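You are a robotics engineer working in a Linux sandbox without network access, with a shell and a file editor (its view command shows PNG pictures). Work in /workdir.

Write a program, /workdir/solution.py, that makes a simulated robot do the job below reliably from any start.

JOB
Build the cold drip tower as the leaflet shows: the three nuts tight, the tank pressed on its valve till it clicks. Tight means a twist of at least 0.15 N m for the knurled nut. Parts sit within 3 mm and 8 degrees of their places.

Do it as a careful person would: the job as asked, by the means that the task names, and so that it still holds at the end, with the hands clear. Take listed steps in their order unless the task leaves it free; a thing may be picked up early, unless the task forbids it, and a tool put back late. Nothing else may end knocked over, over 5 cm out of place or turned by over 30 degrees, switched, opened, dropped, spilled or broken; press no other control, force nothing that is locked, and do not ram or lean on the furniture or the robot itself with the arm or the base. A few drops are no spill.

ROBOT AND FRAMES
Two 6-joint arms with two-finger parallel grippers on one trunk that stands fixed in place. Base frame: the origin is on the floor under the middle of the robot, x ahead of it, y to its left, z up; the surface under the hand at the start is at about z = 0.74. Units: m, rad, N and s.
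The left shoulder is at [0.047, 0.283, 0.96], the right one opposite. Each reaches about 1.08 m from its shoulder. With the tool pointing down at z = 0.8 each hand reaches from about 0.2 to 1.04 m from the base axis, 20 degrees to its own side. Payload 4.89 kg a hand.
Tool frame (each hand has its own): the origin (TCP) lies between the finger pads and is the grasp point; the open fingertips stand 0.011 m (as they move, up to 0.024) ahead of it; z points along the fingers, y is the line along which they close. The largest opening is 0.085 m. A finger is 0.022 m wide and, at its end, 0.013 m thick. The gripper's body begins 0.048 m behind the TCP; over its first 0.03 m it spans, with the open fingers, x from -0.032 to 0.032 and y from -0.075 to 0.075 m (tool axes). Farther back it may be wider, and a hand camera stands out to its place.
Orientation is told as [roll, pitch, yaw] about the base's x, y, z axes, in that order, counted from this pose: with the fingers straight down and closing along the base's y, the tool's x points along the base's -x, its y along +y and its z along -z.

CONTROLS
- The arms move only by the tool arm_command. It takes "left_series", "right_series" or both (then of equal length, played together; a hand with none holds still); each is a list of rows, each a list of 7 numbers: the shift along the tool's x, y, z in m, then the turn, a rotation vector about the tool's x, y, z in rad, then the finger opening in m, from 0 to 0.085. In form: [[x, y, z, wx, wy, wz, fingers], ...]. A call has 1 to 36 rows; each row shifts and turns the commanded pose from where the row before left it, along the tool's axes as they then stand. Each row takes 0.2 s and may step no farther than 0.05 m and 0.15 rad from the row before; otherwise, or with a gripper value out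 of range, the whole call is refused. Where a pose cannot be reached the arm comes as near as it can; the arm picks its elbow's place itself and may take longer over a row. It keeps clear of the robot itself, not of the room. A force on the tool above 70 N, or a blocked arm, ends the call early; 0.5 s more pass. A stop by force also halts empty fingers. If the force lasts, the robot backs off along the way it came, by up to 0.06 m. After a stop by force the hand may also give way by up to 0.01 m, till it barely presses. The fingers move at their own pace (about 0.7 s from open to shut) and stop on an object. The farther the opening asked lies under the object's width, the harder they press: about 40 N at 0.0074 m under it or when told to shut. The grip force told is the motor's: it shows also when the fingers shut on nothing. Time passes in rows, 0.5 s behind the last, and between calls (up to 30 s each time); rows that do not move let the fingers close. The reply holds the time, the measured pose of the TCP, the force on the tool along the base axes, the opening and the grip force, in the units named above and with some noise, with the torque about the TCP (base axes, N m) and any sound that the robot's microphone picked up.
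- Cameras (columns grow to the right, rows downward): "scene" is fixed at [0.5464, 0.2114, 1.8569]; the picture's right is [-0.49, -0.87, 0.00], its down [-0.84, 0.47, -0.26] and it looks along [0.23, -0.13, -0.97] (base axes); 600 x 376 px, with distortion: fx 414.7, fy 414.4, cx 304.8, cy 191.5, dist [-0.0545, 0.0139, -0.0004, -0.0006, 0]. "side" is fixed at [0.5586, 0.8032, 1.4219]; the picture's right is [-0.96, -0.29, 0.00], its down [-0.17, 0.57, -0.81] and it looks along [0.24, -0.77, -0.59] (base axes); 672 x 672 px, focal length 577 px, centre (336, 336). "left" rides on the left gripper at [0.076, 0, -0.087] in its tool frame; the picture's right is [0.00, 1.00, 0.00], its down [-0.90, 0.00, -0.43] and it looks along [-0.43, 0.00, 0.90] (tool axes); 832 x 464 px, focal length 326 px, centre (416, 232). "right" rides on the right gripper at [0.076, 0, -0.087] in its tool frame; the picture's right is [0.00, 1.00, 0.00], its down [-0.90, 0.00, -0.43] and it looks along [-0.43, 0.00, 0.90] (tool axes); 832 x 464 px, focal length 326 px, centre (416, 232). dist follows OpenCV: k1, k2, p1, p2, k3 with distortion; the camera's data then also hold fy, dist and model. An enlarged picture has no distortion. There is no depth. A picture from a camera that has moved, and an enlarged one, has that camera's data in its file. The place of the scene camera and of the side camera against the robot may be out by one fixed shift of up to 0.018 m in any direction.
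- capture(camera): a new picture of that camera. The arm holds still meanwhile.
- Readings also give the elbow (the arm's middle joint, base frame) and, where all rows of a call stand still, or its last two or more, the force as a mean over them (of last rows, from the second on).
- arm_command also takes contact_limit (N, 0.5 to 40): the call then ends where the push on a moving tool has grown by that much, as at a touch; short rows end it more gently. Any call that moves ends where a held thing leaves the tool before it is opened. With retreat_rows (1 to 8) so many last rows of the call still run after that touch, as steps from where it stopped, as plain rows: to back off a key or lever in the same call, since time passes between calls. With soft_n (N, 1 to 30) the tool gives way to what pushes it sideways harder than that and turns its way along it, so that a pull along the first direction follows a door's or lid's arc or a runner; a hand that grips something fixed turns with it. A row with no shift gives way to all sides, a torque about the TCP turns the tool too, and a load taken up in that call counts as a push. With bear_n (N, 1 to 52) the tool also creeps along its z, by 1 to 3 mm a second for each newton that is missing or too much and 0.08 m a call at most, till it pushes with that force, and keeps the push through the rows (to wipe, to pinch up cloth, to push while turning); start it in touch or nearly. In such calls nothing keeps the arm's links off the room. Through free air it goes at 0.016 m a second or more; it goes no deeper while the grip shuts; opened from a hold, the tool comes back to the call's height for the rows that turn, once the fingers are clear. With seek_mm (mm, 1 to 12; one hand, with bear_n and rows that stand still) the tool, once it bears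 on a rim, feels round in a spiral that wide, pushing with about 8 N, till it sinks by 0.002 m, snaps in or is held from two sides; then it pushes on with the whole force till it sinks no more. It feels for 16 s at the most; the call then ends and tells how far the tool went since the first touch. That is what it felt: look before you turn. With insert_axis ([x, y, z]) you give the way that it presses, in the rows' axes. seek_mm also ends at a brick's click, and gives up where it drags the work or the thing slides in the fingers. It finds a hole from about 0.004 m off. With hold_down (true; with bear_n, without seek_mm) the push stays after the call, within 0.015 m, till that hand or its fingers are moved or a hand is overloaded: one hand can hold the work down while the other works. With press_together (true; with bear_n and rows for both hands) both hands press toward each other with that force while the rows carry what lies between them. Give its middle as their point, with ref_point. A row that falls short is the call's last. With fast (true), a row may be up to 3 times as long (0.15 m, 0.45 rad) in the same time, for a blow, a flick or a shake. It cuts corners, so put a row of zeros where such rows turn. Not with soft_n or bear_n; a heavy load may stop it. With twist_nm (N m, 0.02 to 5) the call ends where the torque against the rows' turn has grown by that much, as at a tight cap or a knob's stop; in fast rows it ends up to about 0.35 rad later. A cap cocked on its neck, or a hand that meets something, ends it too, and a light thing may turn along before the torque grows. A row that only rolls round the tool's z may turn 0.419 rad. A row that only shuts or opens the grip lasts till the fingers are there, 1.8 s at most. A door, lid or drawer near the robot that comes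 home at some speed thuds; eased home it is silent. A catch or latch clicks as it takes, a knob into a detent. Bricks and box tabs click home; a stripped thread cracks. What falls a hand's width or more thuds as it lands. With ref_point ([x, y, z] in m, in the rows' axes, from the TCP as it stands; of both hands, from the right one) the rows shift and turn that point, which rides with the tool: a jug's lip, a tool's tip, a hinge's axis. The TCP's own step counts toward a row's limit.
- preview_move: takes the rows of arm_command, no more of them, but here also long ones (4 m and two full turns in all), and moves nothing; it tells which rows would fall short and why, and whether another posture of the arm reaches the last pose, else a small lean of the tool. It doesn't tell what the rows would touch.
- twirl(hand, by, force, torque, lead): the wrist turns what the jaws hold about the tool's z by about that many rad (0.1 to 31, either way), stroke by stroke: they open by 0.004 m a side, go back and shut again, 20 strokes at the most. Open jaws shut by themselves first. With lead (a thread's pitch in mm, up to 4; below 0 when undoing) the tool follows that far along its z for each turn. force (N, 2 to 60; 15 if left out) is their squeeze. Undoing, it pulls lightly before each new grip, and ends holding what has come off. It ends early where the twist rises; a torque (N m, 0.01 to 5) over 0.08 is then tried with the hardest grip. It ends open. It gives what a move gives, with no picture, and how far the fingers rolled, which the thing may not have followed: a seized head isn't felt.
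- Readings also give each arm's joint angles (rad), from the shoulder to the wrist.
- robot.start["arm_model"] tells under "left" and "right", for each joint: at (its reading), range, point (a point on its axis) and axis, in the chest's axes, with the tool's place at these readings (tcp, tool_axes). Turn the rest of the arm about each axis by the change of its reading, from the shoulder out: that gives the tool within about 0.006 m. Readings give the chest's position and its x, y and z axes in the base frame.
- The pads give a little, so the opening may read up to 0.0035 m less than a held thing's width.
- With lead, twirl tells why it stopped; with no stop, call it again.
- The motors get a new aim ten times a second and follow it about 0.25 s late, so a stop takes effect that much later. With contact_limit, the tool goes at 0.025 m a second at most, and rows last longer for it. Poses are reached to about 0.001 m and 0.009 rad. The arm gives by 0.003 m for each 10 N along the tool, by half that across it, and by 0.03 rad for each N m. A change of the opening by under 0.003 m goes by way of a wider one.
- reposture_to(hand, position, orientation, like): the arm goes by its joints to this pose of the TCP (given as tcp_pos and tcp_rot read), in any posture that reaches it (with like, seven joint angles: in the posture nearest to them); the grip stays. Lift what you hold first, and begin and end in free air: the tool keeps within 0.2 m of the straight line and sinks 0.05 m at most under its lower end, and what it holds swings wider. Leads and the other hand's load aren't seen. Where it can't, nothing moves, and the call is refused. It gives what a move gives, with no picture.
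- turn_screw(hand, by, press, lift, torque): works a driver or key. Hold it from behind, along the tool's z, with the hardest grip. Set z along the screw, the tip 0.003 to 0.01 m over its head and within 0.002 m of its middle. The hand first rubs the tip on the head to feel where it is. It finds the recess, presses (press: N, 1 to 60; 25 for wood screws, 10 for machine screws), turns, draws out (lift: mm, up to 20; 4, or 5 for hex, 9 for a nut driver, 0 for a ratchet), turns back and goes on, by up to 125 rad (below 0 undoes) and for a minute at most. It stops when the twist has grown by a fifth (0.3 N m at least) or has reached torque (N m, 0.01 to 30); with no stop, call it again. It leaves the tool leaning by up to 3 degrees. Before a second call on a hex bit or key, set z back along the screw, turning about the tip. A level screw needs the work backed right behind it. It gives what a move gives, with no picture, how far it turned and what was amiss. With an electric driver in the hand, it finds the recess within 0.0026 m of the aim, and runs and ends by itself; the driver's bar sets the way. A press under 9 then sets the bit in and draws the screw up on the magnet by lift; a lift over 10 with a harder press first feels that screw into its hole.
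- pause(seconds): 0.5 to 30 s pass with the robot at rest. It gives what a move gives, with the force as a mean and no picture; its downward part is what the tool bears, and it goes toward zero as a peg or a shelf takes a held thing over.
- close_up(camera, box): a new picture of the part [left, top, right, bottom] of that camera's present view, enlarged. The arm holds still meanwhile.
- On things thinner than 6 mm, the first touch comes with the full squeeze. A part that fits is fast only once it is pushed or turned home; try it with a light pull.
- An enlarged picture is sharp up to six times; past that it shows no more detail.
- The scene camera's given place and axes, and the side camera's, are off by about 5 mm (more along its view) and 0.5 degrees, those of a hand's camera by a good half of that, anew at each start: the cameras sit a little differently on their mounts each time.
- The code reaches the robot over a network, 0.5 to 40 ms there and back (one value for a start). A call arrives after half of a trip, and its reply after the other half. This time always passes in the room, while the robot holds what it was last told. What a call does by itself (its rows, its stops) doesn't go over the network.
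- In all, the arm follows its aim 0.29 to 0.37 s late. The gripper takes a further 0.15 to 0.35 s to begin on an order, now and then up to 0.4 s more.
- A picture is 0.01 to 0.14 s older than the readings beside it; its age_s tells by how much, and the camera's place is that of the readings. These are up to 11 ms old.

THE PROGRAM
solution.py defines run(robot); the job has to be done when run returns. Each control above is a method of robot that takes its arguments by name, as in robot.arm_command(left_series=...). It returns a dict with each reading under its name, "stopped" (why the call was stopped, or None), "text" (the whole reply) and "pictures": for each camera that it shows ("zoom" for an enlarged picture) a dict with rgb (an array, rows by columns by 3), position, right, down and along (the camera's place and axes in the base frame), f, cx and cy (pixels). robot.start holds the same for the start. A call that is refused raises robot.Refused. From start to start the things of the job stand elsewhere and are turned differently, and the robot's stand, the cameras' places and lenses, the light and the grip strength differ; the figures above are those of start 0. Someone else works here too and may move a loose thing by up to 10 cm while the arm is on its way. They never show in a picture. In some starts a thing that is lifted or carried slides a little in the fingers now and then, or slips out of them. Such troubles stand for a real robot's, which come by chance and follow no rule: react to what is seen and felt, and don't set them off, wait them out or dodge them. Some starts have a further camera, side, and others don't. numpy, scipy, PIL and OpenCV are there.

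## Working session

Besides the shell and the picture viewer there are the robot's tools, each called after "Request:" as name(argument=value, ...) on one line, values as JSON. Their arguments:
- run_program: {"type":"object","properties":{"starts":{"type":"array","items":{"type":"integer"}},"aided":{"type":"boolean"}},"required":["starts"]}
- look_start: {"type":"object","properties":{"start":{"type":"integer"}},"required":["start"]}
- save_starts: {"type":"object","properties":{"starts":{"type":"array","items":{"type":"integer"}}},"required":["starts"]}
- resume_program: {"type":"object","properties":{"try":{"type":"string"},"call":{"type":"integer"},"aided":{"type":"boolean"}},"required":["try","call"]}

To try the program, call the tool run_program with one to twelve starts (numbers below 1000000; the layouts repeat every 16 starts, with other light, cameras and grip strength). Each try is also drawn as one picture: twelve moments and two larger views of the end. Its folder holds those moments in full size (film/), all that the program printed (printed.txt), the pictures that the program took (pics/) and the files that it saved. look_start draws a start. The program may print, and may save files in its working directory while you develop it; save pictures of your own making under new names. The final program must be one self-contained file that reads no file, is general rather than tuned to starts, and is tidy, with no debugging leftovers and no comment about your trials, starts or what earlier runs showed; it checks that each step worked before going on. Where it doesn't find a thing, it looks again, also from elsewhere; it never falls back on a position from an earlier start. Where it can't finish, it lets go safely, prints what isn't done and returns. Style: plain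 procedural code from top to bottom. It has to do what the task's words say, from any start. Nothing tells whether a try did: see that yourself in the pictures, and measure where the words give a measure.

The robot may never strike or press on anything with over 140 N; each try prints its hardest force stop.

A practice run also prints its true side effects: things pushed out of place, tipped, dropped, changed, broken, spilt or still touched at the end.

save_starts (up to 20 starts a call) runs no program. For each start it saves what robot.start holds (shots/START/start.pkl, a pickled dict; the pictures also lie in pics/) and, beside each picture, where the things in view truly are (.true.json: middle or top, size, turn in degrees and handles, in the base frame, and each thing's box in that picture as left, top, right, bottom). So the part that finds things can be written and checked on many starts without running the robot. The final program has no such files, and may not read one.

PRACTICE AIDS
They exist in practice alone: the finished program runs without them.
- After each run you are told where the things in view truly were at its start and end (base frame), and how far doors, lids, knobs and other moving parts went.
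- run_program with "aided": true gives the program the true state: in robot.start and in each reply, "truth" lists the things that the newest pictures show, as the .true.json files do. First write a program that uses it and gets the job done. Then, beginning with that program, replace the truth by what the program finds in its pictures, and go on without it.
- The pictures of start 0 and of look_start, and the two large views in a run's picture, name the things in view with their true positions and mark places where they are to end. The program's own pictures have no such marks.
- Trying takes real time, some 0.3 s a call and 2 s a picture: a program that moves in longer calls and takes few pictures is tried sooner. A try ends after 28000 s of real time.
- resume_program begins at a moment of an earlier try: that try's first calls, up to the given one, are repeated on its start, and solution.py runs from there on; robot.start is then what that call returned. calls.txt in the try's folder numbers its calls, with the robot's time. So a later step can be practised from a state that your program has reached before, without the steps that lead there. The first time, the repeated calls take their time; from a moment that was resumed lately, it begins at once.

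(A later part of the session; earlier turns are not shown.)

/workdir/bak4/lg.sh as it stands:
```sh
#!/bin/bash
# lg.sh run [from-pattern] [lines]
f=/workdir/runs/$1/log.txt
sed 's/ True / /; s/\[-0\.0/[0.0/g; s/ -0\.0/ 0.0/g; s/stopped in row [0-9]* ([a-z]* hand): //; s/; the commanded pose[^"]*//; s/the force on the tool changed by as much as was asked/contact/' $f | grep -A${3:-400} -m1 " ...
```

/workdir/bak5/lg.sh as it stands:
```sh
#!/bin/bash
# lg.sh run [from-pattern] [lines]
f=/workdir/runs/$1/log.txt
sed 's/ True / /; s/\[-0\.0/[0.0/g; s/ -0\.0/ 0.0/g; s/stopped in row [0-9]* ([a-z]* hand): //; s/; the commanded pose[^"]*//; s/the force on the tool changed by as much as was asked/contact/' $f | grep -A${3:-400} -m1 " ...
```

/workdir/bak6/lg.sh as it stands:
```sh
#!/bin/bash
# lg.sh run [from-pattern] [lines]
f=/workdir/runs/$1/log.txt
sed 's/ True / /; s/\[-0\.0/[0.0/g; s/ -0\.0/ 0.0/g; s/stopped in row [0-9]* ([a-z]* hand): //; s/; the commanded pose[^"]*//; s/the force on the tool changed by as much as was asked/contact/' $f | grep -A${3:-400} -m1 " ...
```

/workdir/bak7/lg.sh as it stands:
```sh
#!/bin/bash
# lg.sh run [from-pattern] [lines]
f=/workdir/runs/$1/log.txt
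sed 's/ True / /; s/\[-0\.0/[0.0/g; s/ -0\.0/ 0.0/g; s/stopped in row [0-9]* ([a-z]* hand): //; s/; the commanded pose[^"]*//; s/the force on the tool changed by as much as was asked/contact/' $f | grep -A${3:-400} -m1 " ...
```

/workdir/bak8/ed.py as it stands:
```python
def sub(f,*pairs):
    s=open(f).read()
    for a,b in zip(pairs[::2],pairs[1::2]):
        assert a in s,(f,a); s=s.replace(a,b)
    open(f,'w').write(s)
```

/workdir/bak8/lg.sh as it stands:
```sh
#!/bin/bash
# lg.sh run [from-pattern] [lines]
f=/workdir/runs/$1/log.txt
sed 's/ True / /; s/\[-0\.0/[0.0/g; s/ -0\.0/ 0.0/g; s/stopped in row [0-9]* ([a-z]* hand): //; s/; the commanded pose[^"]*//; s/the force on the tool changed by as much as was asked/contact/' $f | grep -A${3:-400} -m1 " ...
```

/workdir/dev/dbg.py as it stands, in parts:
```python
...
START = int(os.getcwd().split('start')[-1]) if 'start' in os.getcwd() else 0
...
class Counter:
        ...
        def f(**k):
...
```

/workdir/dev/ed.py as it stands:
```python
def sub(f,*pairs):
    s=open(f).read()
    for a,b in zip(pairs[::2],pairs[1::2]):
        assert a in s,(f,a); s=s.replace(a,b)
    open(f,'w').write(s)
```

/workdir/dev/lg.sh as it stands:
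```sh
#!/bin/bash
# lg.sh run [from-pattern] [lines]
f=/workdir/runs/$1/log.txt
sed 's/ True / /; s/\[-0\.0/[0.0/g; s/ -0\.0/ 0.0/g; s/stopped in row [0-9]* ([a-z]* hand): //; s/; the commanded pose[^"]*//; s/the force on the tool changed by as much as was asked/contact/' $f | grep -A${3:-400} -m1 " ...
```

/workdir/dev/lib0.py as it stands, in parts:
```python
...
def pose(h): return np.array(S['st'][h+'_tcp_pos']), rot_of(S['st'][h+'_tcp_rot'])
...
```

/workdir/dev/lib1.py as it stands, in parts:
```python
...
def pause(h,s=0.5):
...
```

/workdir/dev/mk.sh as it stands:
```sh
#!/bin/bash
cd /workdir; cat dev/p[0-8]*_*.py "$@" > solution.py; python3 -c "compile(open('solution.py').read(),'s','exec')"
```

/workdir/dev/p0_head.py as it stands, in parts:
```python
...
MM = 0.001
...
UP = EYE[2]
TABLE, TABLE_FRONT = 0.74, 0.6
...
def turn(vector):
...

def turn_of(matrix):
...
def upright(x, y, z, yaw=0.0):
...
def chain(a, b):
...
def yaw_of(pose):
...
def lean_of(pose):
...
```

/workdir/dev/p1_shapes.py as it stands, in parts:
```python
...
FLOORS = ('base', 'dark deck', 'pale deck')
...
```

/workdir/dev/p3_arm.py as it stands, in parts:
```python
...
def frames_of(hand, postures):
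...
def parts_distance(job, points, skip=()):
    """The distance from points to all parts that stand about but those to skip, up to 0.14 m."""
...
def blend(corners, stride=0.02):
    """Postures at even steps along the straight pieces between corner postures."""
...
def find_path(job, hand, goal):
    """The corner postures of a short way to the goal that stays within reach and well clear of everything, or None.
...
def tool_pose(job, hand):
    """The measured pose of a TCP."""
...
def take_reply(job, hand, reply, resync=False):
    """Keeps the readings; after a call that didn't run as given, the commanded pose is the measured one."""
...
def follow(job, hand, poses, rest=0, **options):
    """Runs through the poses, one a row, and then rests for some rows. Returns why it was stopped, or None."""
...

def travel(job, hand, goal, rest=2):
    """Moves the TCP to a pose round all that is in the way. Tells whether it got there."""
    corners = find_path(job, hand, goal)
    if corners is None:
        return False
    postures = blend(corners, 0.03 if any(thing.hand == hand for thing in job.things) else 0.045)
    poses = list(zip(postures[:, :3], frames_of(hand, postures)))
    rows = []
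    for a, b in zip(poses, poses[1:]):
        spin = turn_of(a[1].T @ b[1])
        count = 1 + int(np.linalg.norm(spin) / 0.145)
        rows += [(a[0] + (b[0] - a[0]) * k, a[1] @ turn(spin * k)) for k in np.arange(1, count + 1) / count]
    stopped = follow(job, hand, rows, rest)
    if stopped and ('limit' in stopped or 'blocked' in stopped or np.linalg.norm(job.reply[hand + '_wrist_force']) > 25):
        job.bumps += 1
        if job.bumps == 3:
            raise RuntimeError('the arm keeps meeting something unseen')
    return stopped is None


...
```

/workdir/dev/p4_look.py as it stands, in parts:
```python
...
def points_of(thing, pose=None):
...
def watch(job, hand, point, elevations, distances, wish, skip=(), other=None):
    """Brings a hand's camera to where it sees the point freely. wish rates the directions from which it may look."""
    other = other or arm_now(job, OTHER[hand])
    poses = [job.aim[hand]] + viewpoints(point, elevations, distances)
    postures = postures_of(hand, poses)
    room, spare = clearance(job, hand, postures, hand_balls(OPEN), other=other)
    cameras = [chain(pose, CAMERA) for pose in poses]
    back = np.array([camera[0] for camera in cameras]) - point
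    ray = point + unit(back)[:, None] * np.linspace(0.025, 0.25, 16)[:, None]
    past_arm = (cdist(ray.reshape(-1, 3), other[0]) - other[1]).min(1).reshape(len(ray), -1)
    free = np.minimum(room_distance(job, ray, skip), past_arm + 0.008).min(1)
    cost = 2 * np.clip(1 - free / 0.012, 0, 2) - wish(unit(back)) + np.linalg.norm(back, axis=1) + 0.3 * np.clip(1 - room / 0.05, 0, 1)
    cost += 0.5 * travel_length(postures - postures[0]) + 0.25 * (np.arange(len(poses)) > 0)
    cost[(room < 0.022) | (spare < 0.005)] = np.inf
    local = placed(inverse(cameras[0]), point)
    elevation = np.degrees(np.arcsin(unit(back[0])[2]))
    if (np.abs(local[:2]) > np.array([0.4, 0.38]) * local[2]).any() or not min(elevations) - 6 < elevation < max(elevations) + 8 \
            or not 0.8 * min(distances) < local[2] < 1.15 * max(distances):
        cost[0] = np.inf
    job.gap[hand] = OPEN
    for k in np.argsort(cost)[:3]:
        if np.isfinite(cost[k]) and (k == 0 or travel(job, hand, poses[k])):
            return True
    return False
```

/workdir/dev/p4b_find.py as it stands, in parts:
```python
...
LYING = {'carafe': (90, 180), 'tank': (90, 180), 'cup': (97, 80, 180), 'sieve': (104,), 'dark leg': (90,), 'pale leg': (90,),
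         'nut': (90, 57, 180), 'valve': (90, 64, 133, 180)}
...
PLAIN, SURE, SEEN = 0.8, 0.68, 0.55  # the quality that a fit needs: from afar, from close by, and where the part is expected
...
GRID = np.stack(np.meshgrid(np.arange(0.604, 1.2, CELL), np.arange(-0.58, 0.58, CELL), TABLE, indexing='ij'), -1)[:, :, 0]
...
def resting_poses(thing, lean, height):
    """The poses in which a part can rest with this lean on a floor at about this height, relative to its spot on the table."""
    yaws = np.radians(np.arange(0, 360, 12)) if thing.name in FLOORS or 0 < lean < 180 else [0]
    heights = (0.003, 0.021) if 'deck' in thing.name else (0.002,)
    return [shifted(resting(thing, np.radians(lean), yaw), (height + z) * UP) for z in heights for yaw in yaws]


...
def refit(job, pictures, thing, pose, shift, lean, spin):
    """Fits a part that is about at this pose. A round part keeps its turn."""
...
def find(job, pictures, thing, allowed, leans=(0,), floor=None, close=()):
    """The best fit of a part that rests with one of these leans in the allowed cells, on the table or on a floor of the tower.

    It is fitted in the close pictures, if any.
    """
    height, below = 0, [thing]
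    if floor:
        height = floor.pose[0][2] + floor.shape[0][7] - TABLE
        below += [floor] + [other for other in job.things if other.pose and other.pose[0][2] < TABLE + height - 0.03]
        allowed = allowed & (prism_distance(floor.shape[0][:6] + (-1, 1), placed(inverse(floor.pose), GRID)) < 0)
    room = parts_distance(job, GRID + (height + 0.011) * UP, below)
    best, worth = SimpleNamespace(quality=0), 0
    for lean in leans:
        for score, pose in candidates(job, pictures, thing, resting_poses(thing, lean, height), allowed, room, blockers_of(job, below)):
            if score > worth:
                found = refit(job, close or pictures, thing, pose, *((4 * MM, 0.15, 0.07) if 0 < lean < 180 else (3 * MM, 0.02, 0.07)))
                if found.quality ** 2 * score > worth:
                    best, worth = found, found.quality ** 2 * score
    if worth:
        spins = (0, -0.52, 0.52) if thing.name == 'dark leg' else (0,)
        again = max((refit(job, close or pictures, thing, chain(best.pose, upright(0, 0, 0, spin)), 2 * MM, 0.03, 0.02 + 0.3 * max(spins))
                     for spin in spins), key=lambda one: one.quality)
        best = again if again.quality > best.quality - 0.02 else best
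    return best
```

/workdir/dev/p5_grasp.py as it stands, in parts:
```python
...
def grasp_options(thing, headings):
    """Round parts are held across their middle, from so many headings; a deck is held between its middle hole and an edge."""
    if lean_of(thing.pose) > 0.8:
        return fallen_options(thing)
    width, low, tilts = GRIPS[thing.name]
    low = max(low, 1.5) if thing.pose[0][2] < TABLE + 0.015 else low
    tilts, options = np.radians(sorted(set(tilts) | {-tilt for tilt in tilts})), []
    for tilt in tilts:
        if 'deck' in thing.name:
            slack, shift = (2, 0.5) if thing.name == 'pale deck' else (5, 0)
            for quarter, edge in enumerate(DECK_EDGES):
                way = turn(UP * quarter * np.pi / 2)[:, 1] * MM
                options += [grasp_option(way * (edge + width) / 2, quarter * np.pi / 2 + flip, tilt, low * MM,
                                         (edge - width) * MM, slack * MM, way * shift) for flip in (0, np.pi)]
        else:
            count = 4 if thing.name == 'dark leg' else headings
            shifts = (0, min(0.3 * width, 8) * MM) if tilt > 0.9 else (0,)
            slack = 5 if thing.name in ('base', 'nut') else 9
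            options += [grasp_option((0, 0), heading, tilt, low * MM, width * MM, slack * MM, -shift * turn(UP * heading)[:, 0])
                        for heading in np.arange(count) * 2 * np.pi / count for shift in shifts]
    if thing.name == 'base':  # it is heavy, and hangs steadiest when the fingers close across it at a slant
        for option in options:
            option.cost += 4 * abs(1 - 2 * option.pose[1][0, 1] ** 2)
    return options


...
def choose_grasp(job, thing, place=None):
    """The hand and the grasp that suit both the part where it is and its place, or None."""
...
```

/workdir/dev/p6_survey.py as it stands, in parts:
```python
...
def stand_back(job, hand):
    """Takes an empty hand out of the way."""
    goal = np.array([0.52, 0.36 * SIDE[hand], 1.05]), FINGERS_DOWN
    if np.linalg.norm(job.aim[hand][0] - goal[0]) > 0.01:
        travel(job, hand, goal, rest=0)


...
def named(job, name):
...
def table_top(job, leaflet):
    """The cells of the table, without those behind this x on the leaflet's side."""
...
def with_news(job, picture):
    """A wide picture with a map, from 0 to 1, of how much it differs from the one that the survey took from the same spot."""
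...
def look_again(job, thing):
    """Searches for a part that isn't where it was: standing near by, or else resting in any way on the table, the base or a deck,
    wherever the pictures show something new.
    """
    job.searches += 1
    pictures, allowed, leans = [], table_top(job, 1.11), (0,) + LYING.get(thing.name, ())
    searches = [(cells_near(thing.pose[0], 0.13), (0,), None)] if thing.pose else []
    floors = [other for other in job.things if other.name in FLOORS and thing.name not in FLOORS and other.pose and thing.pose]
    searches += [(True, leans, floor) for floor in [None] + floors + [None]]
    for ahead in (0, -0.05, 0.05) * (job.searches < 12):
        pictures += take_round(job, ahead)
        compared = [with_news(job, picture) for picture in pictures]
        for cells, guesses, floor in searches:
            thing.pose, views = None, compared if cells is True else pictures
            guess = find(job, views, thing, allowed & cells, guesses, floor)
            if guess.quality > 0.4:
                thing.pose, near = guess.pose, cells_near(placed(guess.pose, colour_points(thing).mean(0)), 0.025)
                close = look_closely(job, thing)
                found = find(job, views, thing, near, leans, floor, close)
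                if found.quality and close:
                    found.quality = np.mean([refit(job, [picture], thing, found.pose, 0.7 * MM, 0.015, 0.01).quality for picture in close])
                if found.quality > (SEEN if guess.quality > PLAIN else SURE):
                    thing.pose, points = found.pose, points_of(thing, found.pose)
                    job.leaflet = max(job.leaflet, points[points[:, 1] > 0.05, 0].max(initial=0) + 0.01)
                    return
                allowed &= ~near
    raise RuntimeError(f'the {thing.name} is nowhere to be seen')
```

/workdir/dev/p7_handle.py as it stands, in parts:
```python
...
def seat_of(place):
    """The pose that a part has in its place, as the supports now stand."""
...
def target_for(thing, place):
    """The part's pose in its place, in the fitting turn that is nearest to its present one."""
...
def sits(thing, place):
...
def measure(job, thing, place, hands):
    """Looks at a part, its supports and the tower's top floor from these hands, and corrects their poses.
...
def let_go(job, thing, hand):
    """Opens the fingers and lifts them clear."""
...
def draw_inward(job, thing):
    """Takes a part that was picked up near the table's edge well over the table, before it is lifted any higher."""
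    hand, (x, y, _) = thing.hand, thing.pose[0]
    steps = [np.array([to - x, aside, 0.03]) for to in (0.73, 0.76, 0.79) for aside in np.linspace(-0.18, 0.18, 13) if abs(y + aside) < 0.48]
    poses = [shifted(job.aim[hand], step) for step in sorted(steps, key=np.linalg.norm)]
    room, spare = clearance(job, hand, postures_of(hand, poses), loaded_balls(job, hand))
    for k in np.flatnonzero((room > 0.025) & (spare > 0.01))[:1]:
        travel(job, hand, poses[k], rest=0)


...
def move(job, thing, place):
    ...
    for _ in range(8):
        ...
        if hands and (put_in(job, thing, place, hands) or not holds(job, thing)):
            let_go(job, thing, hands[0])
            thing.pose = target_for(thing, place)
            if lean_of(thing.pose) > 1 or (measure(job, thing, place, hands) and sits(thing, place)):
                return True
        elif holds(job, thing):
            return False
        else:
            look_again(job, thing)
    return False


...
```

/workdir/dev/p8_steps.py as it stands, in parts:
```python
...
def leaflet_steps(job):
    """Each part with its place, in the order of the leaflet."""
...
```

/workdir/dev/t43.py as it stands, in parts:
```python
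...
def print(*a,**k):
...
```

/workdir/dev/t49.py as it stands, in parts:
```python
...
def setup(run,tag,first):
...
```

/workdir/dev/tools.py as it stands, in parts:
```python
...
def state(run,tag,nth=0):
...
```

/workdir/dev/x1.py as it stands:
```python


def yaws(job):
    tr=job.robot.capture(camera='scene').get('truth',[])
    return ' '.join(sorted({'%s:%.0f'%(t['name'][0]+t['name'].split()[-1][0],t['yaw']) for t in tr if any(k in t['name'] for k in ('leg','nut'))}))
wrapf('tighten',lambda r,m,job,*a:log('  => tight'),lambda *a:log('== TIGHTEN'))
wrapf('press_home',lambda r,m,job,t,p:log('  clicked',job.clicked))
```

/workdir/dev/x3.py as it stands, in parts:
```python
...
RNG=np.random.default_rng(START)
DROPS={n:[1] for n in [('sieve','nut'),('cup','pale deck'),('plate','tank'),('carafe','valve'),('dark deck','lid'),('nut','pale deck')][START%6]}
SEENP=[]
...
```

View /workdir/pics/m1.png

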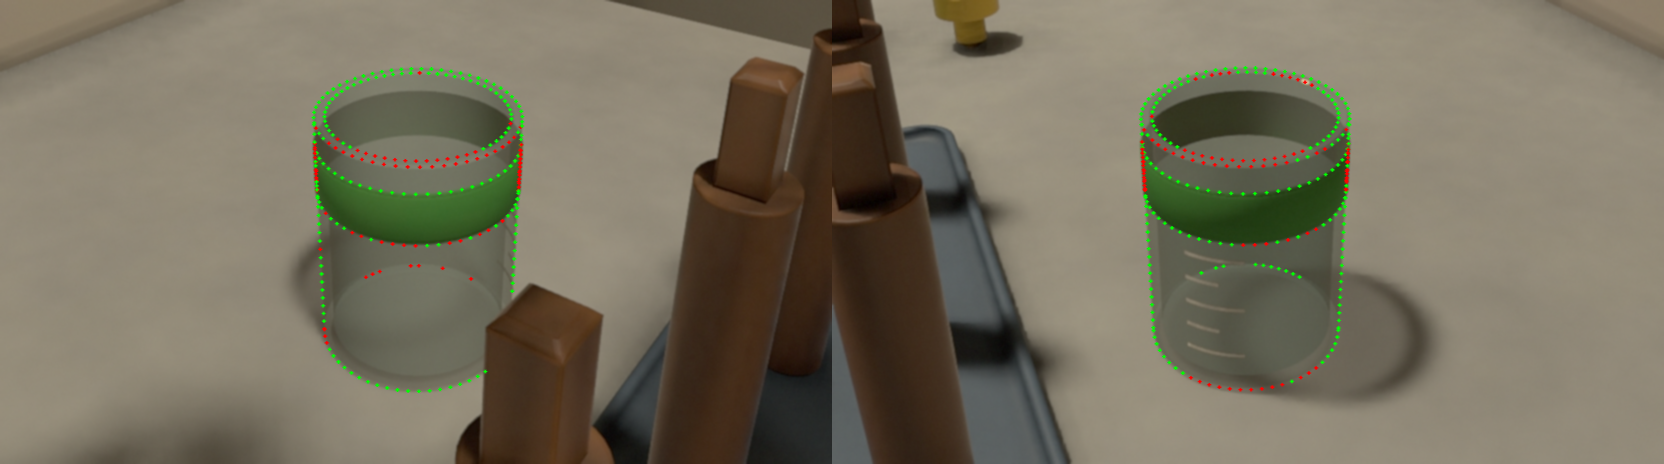

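```bash
cd /workdir/dev; cat > /tmp/e.py <<'E'
from ed import sub
sub('p3_arm.py',
'''def travel(job, hand, goal, rest=2):
    """Moves the TCP to a pose round all that is in the way. Tells whether it got there."""
    corners = find_path(job, hand, goal)
    if corners is None:
        return False
    postures = blend(corners, 0.03 if any(thing.hand == hand for thing in job.things) else 0.045)
    poses = list(zip(postures[:, :3], frames_of(hand, postures)))
    rows = []
    for a, b in zip(poses, poses[1:]):
        spin = turn_of(a[1].T @ b[1])
        count = 1 + int(np.linalg.norm(spin) / 0.145)
        rows += [(a[0] + (b[0] - a[0]) * k, a[1] @ turn(spin * k)) for k in np.arange(1, count + 1) / count]
    stopped = follow(job, hand, rows, rest)
    if stopped and ('limit' in stopped or 'blocked' in stopped or np.linalg.norm(job.reply[hand + '_wrist_force']) > 25):
        job.bumps += 1
        if job.bumps == 3:
            raise RuntimeError('the arm keeps meeting something unseen')
    return stopped is None
''',
'''def rows_along(hand, postures):
    """The tool poses of these postures, with more of them where the tool turns fast."""
    poses, rows = list(zip(postures[:, :3], frames_of(hand, postures))), []
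    for a, b in zip(poses, poses[1:]):
        spin = turn_of(a[1].T @ b[1])
        count = 1 + int(np.linalg.norm(spin) / 0.145)
        rows += [(a[0] + (b[0] - a[0]) * k, a[1] @ turn(spin * k)) for k in np.arange(1, count + 1) / count]
    return rows


def travel(job, hand, goal):
    """Moves the TCP to a pose round all that is in the way. Tells whether it got there."""
    for _ in range(2):
        corners = find_path(job, hand, goal)
        if corners is None:
            return False
        stride = 0.03 if any(thing.hand == hand for thing in job.things) else 0.045
        stopped = follow(job, hand, rows_along(hand, blend(corners, stride)), rest=2)
        if not stopped:
            job.aim[hand] = tool_pose(job, hand)[0], job.aim[hand][1]
            return True
        if 'limit' in stopped or 'blocked' in stopped or np.linalg.norm(job.reply[hand + '_wrist_force']) > 25:
            job.bumps += 1
            if job.bumps == 3:
                raise RuntimeError('the arm keeps meeting something unseen')
            return False
        if job.reply['stopped']:
            return False
        take_reply(job, hand, job.robot.pause(seconds=0.5), resync=True)
    return False
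''')
sub('p6_survey.py','travel(job, hand, goal, rest=0)','travel(job, hand, goal)')
sub('p7_handle.py','travel(job, hand, poses[k], rest=0)','travel(job, hand, poses[k])')
sub('p4b_find.py',
"heights = (0.003, 0.021) if 'deck'","heights = (0.004, 0.013, 0.021) if 'deck'",
"    room = parts_distance(job, GRID + (height + 0.011) * UP, below)\n",
"    room = parts_distance(job, GRID + (height + (0.04 if thing.name in FLOORS else 0.011)) * UP, below)\n",
"""                found = refit(job, close or pictures, thing, pose, *((4 * MM, 0.15, 0.07) if 0 < lean < 180 else (3 * MM, 0.02, 0.07)))
""","""                spread = (4 * MM, 0.15) if 0 < lean < 180 else (4.5 * MM, 0.1) if thing.name in FLOORS else (3 * MM, 0.02)
                found = refit(job, close or pictures, thing, pose, *spread, 0.07)
""")
sub('p5_grasp.py',"low = max(low, 1.5) if thing.pose[0][2] < TABLE + 0.015 else low","low = max(low, 1.5) if points_of(thing)[:, 2].min() < TABLE + 0.015 else low")
sub('p6_survey.py',
'''    for ahead in (0, -0.05, 0.05) * (job.searches < 12):
''','''    for ahead, needed in ((0, 1.33), (-0.05, 1.27), (0.05, 1.2)) * (job.searches < 12):
''',
'''    pictures, allowed, leans = [], table_top(job, 1.11), (0,) + LYING.get(thing.name, ())
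''','''    pictures, allowed, leans, best = [], table_top(job, 1.11), (0,) + LYING.get(thing.name, ()), (0, None)
''',
'''                if found.quality and close:
                    found.quality = np.mean([refit(job, [picture], thing, found.pose, 0.7 * MM, 0.015, 0.01).quality for picture in close])
                if found.quality > (SEEN if guess.quality > PLAIN else SURE):
                    thing.pose, points = found.pose, points_of(thing, found.pose)
                    job.leaflet = max(job.leaflet, points[points[:, 1] > 0.05, 0].max(initial=0) + 0.01)
                    return
                allowed &= ~near
''','''                if found.quality:
                    each = [refit(job, [picture], thing, found.pose, 0.7 * MM, 0.015, 0.01).quality for picture in close] or found.quality
                    best = max(best, (np.mean(each) + np.clip(guess.quality, 0.65, PLAIN), found.pose), key=lambda one: one[0])
                allowed &= ~near
            if best[0] > needed:
                thing.pose, points = best[1], points_of(thing, best[1])
                job.leaflet = max(job.leaflet, points[points[:, 1] > 0.05, 0].max(initial=0) + 0.01)
                return
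''')
E
cp /tmp/e.py ./_e.py; python3 _e.py; rm _e.py
cat > t53.py <<'E'
from t49 import *
for run,tag,first,P in cases:
    job,thing,pics=setup(run,tag,first)
    for name,views in (('plain',pics),('news',[with_news(job,p) for p in pics])):
        t=time.time(); thing.pose=None; f=find(job,views,thing,table_top(job,1.11))
        print(run,name,'q %.2f'%f.quality,f.pose[0].round(3),'l%.1f y%.0f'%(np.degrees(lean_of(f.pose)),np.degrees(yaw_of(f.pose))),'%.1fs'%(time.time()-t))
    thing.pose=f.pose; job.right_edge=-0.5
    place=[p for t,p in leaflet_steps(job) if t is thing][0]; place.pose=seat_of(place)
    c=choose_grasp(job,thing,place); print('   grasp',c and (c[0],c[1].width,chain(thing.pose,c[1].pose)[0].round(3),chain(thing.pose,c[1].pose)[1][:,2].round(2)))
E
python3 t53.py; python3 t47.py 037 2>&1 | cut -c1-250
```

```text
038_start268 plain q 0.89 [0.812 0.189 0.754] l7.3 y-88 4.5s
038_start268 news q 0.89 [0.812 0.189 0.754] l7.3 y-88 3.4s
   grasp ('left', 0.048100000000000004, array([0.811, 0.236, 0.77 ]), array([ 0.  , -0.13, -0.99]))
038_start274 plain q 0.92 [0.824 0.168 0.758] l8.4 y-80 3.4s
038_start274 news q 0.92 [0.824 0.168 0.758] l8.4 y-80 2.6s
   grasp ('left', 0.052199999999999996, array([0.871, 0.179, 0.778]), array([ 0.  , -0.15, -0.99]))
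038_start269 plain q 0.96 [0.789 0.246 0.756] l7.9 y-84 1.5s
038_start269 news q 0.96 [0.789 0.246 0.756] l7.8 y-84 1.3s
   grasp ('left', 0.062200000000000005, array([0.779, 0.28 , 0.787]), array([ 0.71,  0.17, -0.68]))
038_start271 plain q 0.96 [0.84  0.205 0.755] l6.9 y-87 1.5s
038_start271 news q 0.96 [0.84  0.205 0.755] l6.9 y-87 1.3s
   grasp ('left', 0.062200000000000005, array([0.833, 0.246, 0.776]), array([ 0.71, -0.04, -0.7 ]))
037_start252 min q 0.86 []
037_start253 min q 0.89 []
037_start254 min q 0.88 []
037_start255 min q 0.87 []
037_start256 min q 0.87 []
037_start257 min q 0.88 []
037_start258 min q 0.87 []
037_start259 min q 0.87 []
037_start260 min q 0.88 []
037_start261 min q 0.87 []
037_start262 min q 0.87 []
037_start263 min q 0.85 []
```

```bash
cd /workdir/runs; for f in 03[2-8]*/log.txt; do grep -A2 "travel failed.*left the tool" $f | grep -v STATE | sed "s|^|${f:0:3}_${f:9:3} |" | sed 's/stopped in row [0-9]* ([a-z]* hand): //; s/; the commanded pose[^"]*//' | cut -c1-170 | grep -v "travel failed" ; done | head -90
```

```text
032_221  726   look_again nut n66 n67 n75 n67 [873.4 266.1 755.1] y-154.7 l90.3
032_221  726   => False nut [873.4 266.1 755.1] y-154.7 l90.3 seat [128.8 282.9 -216.5]
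032_222 1036 END cpu 159
034_224  318 END cpu 149
035_235  864   look_again nut n89 n85 n83 n86 [791.7 328.9 744.1] y0.0 l1.5
035_235  870   hover True n86 n90 d [-0.5 -0.5 0.0] l0.0 
035_235 --
035_235 1921 END cpu 324
035_237 1393   look_again nut n0 n91 n67 n67 n65 [942.6 -87.8 756.0] y-180.0 l178.5
035_237 1410   hover True n88 n86 d [-0.9 0.0 0.0] l178.5 
035_237 --
035_237 1556   look_again nut n88 n60 n55 n65 [641.6 290.7 754.1] y59.6 l84.2
035_237 1606   look_again nut n50 n50 n88 n60 n61 n55 [640.8 303.0 749.6] y-23.4 l65.3
035_237 --
035_237 2076     ! left ['heard: thud']
035_237 2530 END cpu 463
035_239  138   look_again nut n73 n54 n66 n50 n87 n62 n65 n78 [720.1 -68.5 756.4] y180.0 l179.2
035_239  138   => False nut [720.1 -68.5 756.4] y180.0 l179.2 seat [-3.9 127.5 11.4]
035_239 --
035_239  307   look_again carafe c46 c56 c60 c74 c90 c60 c57 c73 [992.8 -424.5 768.9] y-84.3 l90.2
035_239  307   => False carafe [992.8 -424.5 768.9] y-84.3 l90.2 seat [220.1 -503.7 9.6]
036_242  602   look_again sieve s55 s22 s27 s13 s61 s31 s33 s34 s69 s36 s47 s29 s85 s0 s53 s0 s53 s22 s22 s25 s58 s76 s73 s86 [783.1 -2.9 776.7] y86.8 l127.5
036_242  602   => False sieve [783.1 -2.9 776.7] y86.8 l127.5 seat [11.2 -71.8 -72.6]
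036_244  117   look_again base b94 b63 b84 b87 [791.4 100.9 739.9] y-94.7 l0.0
036_244  127   hover True b86 b86 d [-0.9 0.0 0.0] l0.1 TRUE[-0.0 -0.9 0.1] y-94 l0
036_246  673   look_again pale deck p92 p60 p96 p99 [766.5 323.7 761.1] y-83.9 l0.2
036_246  679   hover True p96 p95 d [-1.8 -1.6 0.0] l0.2 TRUE[2.3 0.2 -0.1] y-84 l0
036_250  182   look_again base b93 b86 b92 b88 [982.3 -9.8 739.0] y12.4 l0.1
036_250  194   hover True b89 b89 d [-0.3 0.2 0.0] l0.1 TRUE[0.2 -0.6 1.0] y12 l0
036_250 --
036_250  247   look_again base b94 b89 b91 b92 [976.8 -19.4 739.2] y7.1 l0.1
036_250  258   hover True b89 b88 d [0.2 -0.0 0.0] l0.0 TRUE[-0.1 -0.9 0.8] y7 l0
036_250 --
036_250  312   look_again base b94 b78 b91 b86 [976.7 -28.6 739.3] y1.0 l0.2
036_250  319   hover True b87 b87 d [-0.4 -0.7 0.0] l0.1 TRUE[-0.0 -0.2 0.7] y1 l0
036_250 --
036_250  387   look_again base b95 b84 b86 b90 [675.6 -23.9 739.4] y-90.3 l0.1
036_250  396   hover True b87 b87 d [0.0 0.0 0.0] l0.1 TRUE[-0.1 -0.2 0.6] y-90 l0
036_250 --
036_250 1511   look_again nut n90 n71 n66 n69 [978.4 83.6 755.8] y180.0 l178.4
036_250 1511   => False nut [978.4 83.6 755.8] y180.0 l178.4 seat [320.0 164.5 -216.4]
036_251  704   look_again pale deck p93 p59 p96 p98 [707.3 337.8 760.4] y-78.8 l0.5
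036_251  709   hover True p95 p92 d [-0.7 0.3 0.0] l0.2 TRUE[0.6 0.6 0.6] y-79 l0
037_252  226   look_again carafe c0 c92 c70 c69 c76 [1003.4 -332.8 768.6] y81.8 l90.3
037_252  231   hover True c78 c79 d [-0.0 -0.8 0.0] l90.1 
037_252 --
037_252  883 END cpu 224
037_253  126   look_again base b93 b84 b84 b86 [686.2 27.2 740.2] y136.1 l0.1
037_253  137   hover True b90 b89 d [0.1 0.2 0.0] l0.2 
037_253 --
037_253  253 END cpu 63
037_258  264   look_again base b93 b78 b91 b83 [824.1 35.1 739.5] y-57.0 l0.2
037_258  272   hover True b90 b90 d [-0.7 -0.2 0.0] l0.0 
037_258 --
037_258  329   look_again base b94 b82 b89 b89 [772.9 70.1 739.6] y-90.0 l0.3
037_258  340   hover True b89 b89 d [-0.8 -0.4 0.0] l0.2 
037_259  205   look_again carafe c94 c56 c88 c77 [766.6 -229.0 744.3] y-0.0 l0.2
037_259  212   hover True c87 c86 d [0.0 0.1 0.0] l0.2 
037_259 --
037_259 1119   look_again nut n78 n60 n75 n64 [721.2 -226.6 751.4] y-132.1 l53.3
037_259 1132   hover True n62 n93 d [-1.0 3.0 0.0] l57.3 
037_261  790   look_again pale deck p93 p35 p42 p30 p49 p33 p38 p30 p55 p22 p17 p31 p42 p43 p59 p41 p47 p61 p100 p96 [794.5 236.1 756.5] y-86.9 l5.3
037_262 1895   look_again tank t39 t92 t74 t83 t68 [951.4 78.1 768.8] y0.5 l90.1
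037_262 1895   => False tank [951.4 78.1 768.8] y0.5 l90.1 seat [167.3 -12.7 -208.1]
037_263 1247   look_again nut n72 n61 n68 n53 n89 n71 n68 n83 [931.3 108.3 755.4] y-180.0 l179.4
038_265  599   look_again sieve s50 s41 s49 s39 s92 s74 s85 s76 [883.7 35.3 759.0] y84.0 l103.7
038_265  599   => False sieve [883.7 35.3 759.0] y84.0 l103.7 seat [133.5 75.4 -90.2]
038_269  157   look_again base b95 b88 b88 b92 [700.9 25.1 740.2] y97.0 l0.1
038_269  167   hover True b86 b87 d [0.3 -0.1 0.0] l0.2 TRUE[0.2 -0.0 -0.2] y97 l0
038_275  153   look_again base b93 b81 b88 b87 [775.2 70.3 739.2] y-109.4 l0.2
038_275  164   hover True b91 b91 d [-0.1 -0.7 0.0] l0.1 TRUE[-0.8 0.4 0.8] y-109 l0
```

```bash
cd /workdir; dev/lg.sh 038_start265 "MOVE sieve" 75 200
```

```text
 515 == MOVE sieve [862.0 -107.7 741.3] y-0.0 l0.6 to [750.2 -40.1 849.2] y75.4 l0.0
 523   hover s91 s93 d [0.4 -0.4 0.0] l0.3 TRUE[-0.4 0.1 -1.3] y126 l0
 533   pick right tilt 15 w12  gap 0.0119 35.9
 538     ! right ['heard: thud', 'the held thing left the tool
 538     ! travel failed right [747.1 -40.8 992.0] the held thing left the tool
 599   look_again sieve s50 s41 s49 s39 s92 s74 s85 s76 [883.7 35.3 759.0] y84.0 l103.7
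 599   => False sieve [883.7 35.3 759.0] y84.0 l103.7 seat [133.5 75.4 -90.2]
 599   STATE 338 sieve
 599 == MOVE sieve [883.7 35.3 759.0] y84.0 l103.7 to [748.0 488.0 745.0] y84.0 l0.0
 599   => False sieve [883.7 35.3 759.0] y84.0 l103.7 seat [135.7 -452.7 14.0]
 599   STATE 338 sieve
 599 == MOVE sieve [883.7 35.3 759.0] y84.0 l103.7 to [628.0 140.0 740.0] y84.0 l0.0
 599   => False sieve [883.7 35.3 759.0] y84.0 l103.7 seat [255.7 -104.7 19.0]
 599   STATE 338 sieve
 599 == MOVE sieve [883.7 35.3 759.0] y84.0 l103.7 to [784.0 -424.0 740.0] y84.0 l0.0
 599   => False sieve [883.7 35.3 759.0] y84.0 l103.7 seat [99.7 459.3 19.0]
 599   STATE 338 sieve
 599 == MOVE sieve [883.7 35.3 759.0] y84.0 l103.7 to [796.0 -484.0 740.0] y84.0 l0.0
 599   => False sieve [883.7 35.3 759.0] y84.0 l103.7 seat [87.7 519.3 19.0]
 599   STATE 338 sieve
 599 == MOVE sieve [883.7 35.3 759.0] y84.0 l103.7 to [832.0 236.0 745.0] y84.0 l0.0
 599   => False sieve [883.7 35.3 759.0] y84.0 l103.7 seat [51.7 -200.7 14.0]
 599   STATE 338 sieve
 599 == MOVE sieve [883.7 35.3 759.0] y84.0 l103.7 to [784.0 -352.0 745.0] y84.0 l0.0
 599   => False sieve [883.7 35.3 759.0] y84.0 l103.7 seat [99.7 387.3 14.0]
 599   STATE 338 sieve
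 599 == MOVE sieve [883.7 35.3 759.0] y84.0 l103.7 to [676.0 -352.0 745.0] y84.0 l0.0
 599   => False sieve [883.7 35.3 759.0] y84.0 l103.7 seat [207.7 387.3 14.0]
 599   STATE 338 sieve
 599 == MOVE sieve [883.7 35.3 759.0] y84.0 l103.7 to [844.0 -436.0 740.0] y84.0 l0.0
 599   => False sieve [883.7 35.3 759.0] y84.0 l103.7 seat [39.7 471.3 19.0]
 599   STATE 338 sieve
 599 == MOVE sieve [883.7 35.3 759.0] y84.0 l103.7 to [892.0 464.0 764.0] y-0.0 l104.0
 599   => False sieve [883.7 35.3 759.0] y84.0 l103.7 seat [-8.3 -428.7 -5.0]
 599   STATE 338 sieve
 599 == MOVE sieve [883.7 35.3 759.0] y84.0 l103.7 to [748.0 488.0 769.0] y-0.0 l104.0
 607   hover s79 s91 d [0.6 0.1 0.0] l106.6 
 618   pick left tilt 47 w12  gap 0.0117 36.0
 627   meas23 H100 moved [2.1 0.4 -2.0] seat moved [0.0 0.0 0.0] off [2.0 1.6 15.2] y1.6 l99.1 
 635   lower [-0.1 -0.6 -5.6] from [0.0 -0.4 2.9] F [-0.8, -0.9, 1.7] free
 638   => sieve [748.0 488.0 769.0] y2.6 l104.0 seat [0.0 0.0 0.0]
 638   STATE 359 sieve
 638 == MOVE sieve [748.0 488.0 769.0] y2.6 l104.0 to [750.2 -40.1 849.2] y75.4 l0.0
 638   => False sieve [748.0 488.0 769.0] y2.6 l104.0 seat [-2.2 528.1 -80.2]
 638   STATE 359 sieve
 638 == MOVE sieve [748.0 488.0 769.0] y2.6 l104.0 to [712.0 488.0 745.0] y2.6 l0.0
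 642   hover s41 s91 d [-5.2 4.8 0.0] l104.3 
 652   pick False left tilt 42 w12  gap 0.0242 0.0
 654   hover s51 s86 d [2.1 2.1 0.0] l103.8 
 666   pick False left tilt 41 w12  gap 0.0241 0.0
 667   hover s49 s88 d [3.9 -0.2 0.0] l104.6 
 678   pick False left tilt 43 w12  gap 0.0239 0.0
 680   hover s46 s87 d [4.5 1.3 0.0] l104.6 
 691   pick False left tilt 42 w12  gap 0.0241 0.0
 692   hover s51 s80 d [2.3 3.7 0.0] l103.1 
 704   pick False left tilt 40 w12  gap 0.0241 0.1
 706   hover s45 s87 d [1.4 4.7 0.0] l104.0 
 718   pick False left tilt 43 w12  gap 0.0239 0.0
 719   hover s46 s84 d [8.5 4.8 -3.6] l104.0 
 731   pick left tilt 42 w12  gap 0.0117 34.4
 737   meas24 H92 moved [0.4 -0.1 -3.1] seat moved [0.0 0.0 0.0] off [0.5 1.4 12.9] y0.0 l1.0 TRUE[-0.5 -0.4 2.1] y78 l1
 748   lower [0.9 -0.2 -0.2] from [0.5 -0.2 2.9] F [1.1, 0.2, 4.0] stop
 752   meas25 s95 moved [1.0 0.1 2.5] seat moved [0.0 0.0 0.0] off [1.0 0.1 2.5] y0.0 l0.1 TRUE[0.0 -0.1 1.5] y79 l0
 752   => sieve [713.0 488.1 747.5] y-117.8 l0.1 seat [1.0 0.1 2.5]
 752   STATE 442 sieve
 752 == MOVE sieve [713.0 488.1 747.5] y-117.8 l0.1 to [750.2 -40.1 849.2] y75.4 l0.0
 756   hover s94 s93 d [1.1 0.5 0.0] l0.2 TRUE[-1.1 -0.6 1.5] y79 l0
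 768   pick left tilt 0 w12  gap 0.0118 36.4
 776   meas26 H71 d83 c74 c74 moved [-1.0 0.5 2.5] seat moved [-0.2 0.0 1.0] off [-2.1 -0.1 75.2] y0.0 l0.3 TRUE[0.2 -0.8 -1.3] y31 l1
 781   meas27 H80 d84 c80 moved [-0.1 0.1 0.0] seat moved [0.3 0.0 -0.4] off [0.0 0.1 64.5] y0.0 l0.3 TRUE[0.7 -0.1 -1.1] y32 l1
 794   lower [-0.4 1.0 20.7] from [0.1 0.2 64.4] F [-1.2, 0.7, 0.7] free
 797   meas28 s90 d80 d80 c84 moved [-0.7 -0.4 -0.4] seat moved [0.2 -0.1 -0.7] off [-0.9 -0.3 0.3] y0.0 l0.1 TRUE[0.4 -0.5 -0.3] y31 l0
 797   => sieve [749.6 -40.5 849.3] y-164.6 l0.1 seat [-0.9 -0.3 0.3]
 797   STATE 470 plate
 797 == MOVE plate [822.6 134.2 741.5] y-0.0 l1.6 to [750.5 -39.7 904.7] y75.4 l0.0
 803   hover p92 p94 d [-0.4 0.3 0.0] l0.1 TRUE[0.8 -0.5 -1.5] y-96 l0
```

```bash
cd /workdir/dev; cat > _e.py <<'E'
from ed import sub
sub('p7_handle.py',
'''            let_go(job, thing, hands[0])
            thing.pose = target_for(thing, place)
            if lean_of(thing.pose) > 1 or (measure(job, thing, place, hands) and sits(thing, place)):
                return True
''','''            let_go(job, thing, hands[0])
            if lean_of(seat_of(place)) > 1:
                return True
            thing.pose = target_for(thing, place)
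            if measure(job, thing, place, hands) and sits(thing, place):
                return True
''')
E
python3 _e.py; rm _e.py; cat t38.py; cat > t54.py <<'E'
# can a deck that lies anywhere in any turn be taken to its place?
from tools import *
rng=np.random.default_rng(0)
for run,tag in (('038_start269','pale deck'),('038_start271','pale deck'),('038_start274','dark deck')):
    job=state(run,tag,-1); thing=named(job,tag)[0]
    place=[p for t,p in leaflet_steps(job) if t is thing][0]; place.pose=seat_of(place)
    start=thing.pose[0]; n=ok=0; bad=[]
    while n<40:
        at=start+(place.pose[0]-start)*rng.random()+rng.normal(size=3)*0.04
        pose=upright(at[0],at[1],0.746,-np.pi/2+rng.normal()*0.8)
        if parts_distance(job,points_of(thing,pose)+0.02*UP,[thing]).min()<0.002 or at[0]<0.65: continue
        thing.pose=pose; n+=1
        if choose_grasp(job,thing,place): ok+=1
        else: bad.append((at[:2].round(2).tolist(),int(np.degrees(yaw_of(pose))),bool(choose_grasp(job,thing))))
    print(run,tag,place.pose[0].round(2),ok,n,bad)
E
python3 t54.py
```

```text
# how often a fallen part can be grasped at all: python3 t38.py name trials
from tools import *
import tools,time
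name,N=sys.argv[1],int(sys.argv[2]); rng=np.random.default_rng(0)
runs=[os.path.basename(d) for d in sorted(glob.glob('/workdir/runs/03[67]_*'))]
res=[]; t0=time.time()
for k in range(N):
    run=runs[k%len(runs)]
    try: job=state(run,name,-1)
    except Exception: continue
    for t in job.things: t.shape=SHAPES[t.name]
    if not job.things[0].built: continue
    thing=[t for t in named(job,name) if not t.built][0]; a,b=thing.pose[0].copy(),job.site[0]
    for _ in range(200):
        at=a+(b-a)*rng.uniform(0,0.8)+rng.normal(size=3)*0.07; at[2]=TABLE
        at[2]+=0.005*(at_cells(job.tray_room,at)>0)
        thing.pose=shifted(resting(thing,np.radians(rng.choice(LYING[name][:1]*3+LYING[name])),rng.uniform(0,6.28)),at)
        P=points_of(thing)
        if parts_distance(job,P,[thing]).min()>0.001 and P[:,0].min()>0.6 and P[:,1].min()>job.right_edge and room_distance(job,P[P[:,2]>TABLE+0.004],[thing]).min()>0: break
    gap=parts_distance(job,P,[thing]).min()
    c=choose_grasp(job,thing); free=None
    if not c:
        keep=[t.pose for t in job.things]
        near=sorted([t for t in job.things if not t.built and t is not thing],key=lambda t:gap_between(thing,thing.pose,t) if 0 else cdist(points_of(t),P).min())
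        for n,t in enumerate(near[:3]):
            t.pose=None
            if choose_grasp(job,thing): free=[u.name for u in near[:n+1]]; break
        print(run,at.round(2),'yaw %.0f lean %.0f gap %.3f'%(np.degrees(np.arctan2(thing.pose[1][1,2],thing.pose[1][0,2])),np.degrees(lean_of(thing.pose)),gap),free,flush=True)
    res.append(2 if c else 1 if free else 0)
print(name,'graspable',np.mean(np.array(res)==2).round(2),'with clearing',np.mean(np.array(res)>0).round(2),len(res),'%.0fs'%(time.time()-t0))
038_start269 pale deck [ 0.73 -0.02  0.96] 40 40 []
038_start271 pale deck [0.77 0.08 0.95] 40 40 []
038_start274 dark deck [0.77 0.07 0.86] 40 40 []
```

```bash
cd /workdir/dev; python3 - <<'E'
from ed import sub
sub('x3.py',"[('sieve','nut'),('cup','pale deck'),('plate','tank'),('carafe','valve'),('dark deck','lid'),('nut','pale deck')][START%6]",
"[('sieve','nut'),('cup','pale deck'),('nut','tank'),('carafe','valve'),('dark deck','lid'),('nut','pale deck'),('sieve','nut'),('dark deck','nut'),('plate','nut'),('carafe','nut'),('dark deck','lid'),('nut','pale deck')][START%12]")
E
./mk.sh dev/dbg.py dev/x1.py; cd /workdir; timeout 550 python3 dev/t17.py 7 /workdir/runs/029_start176/survey.pkl 2>&1 | tail -5; dev/mk.sh dev/dbg.py dev/x1.py dev/x3.py
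```

```text
The nut is in place.
The valve is in place.
The tank was pressed down, but no click was heard.
The tank is in place.
The lid is in place.
```

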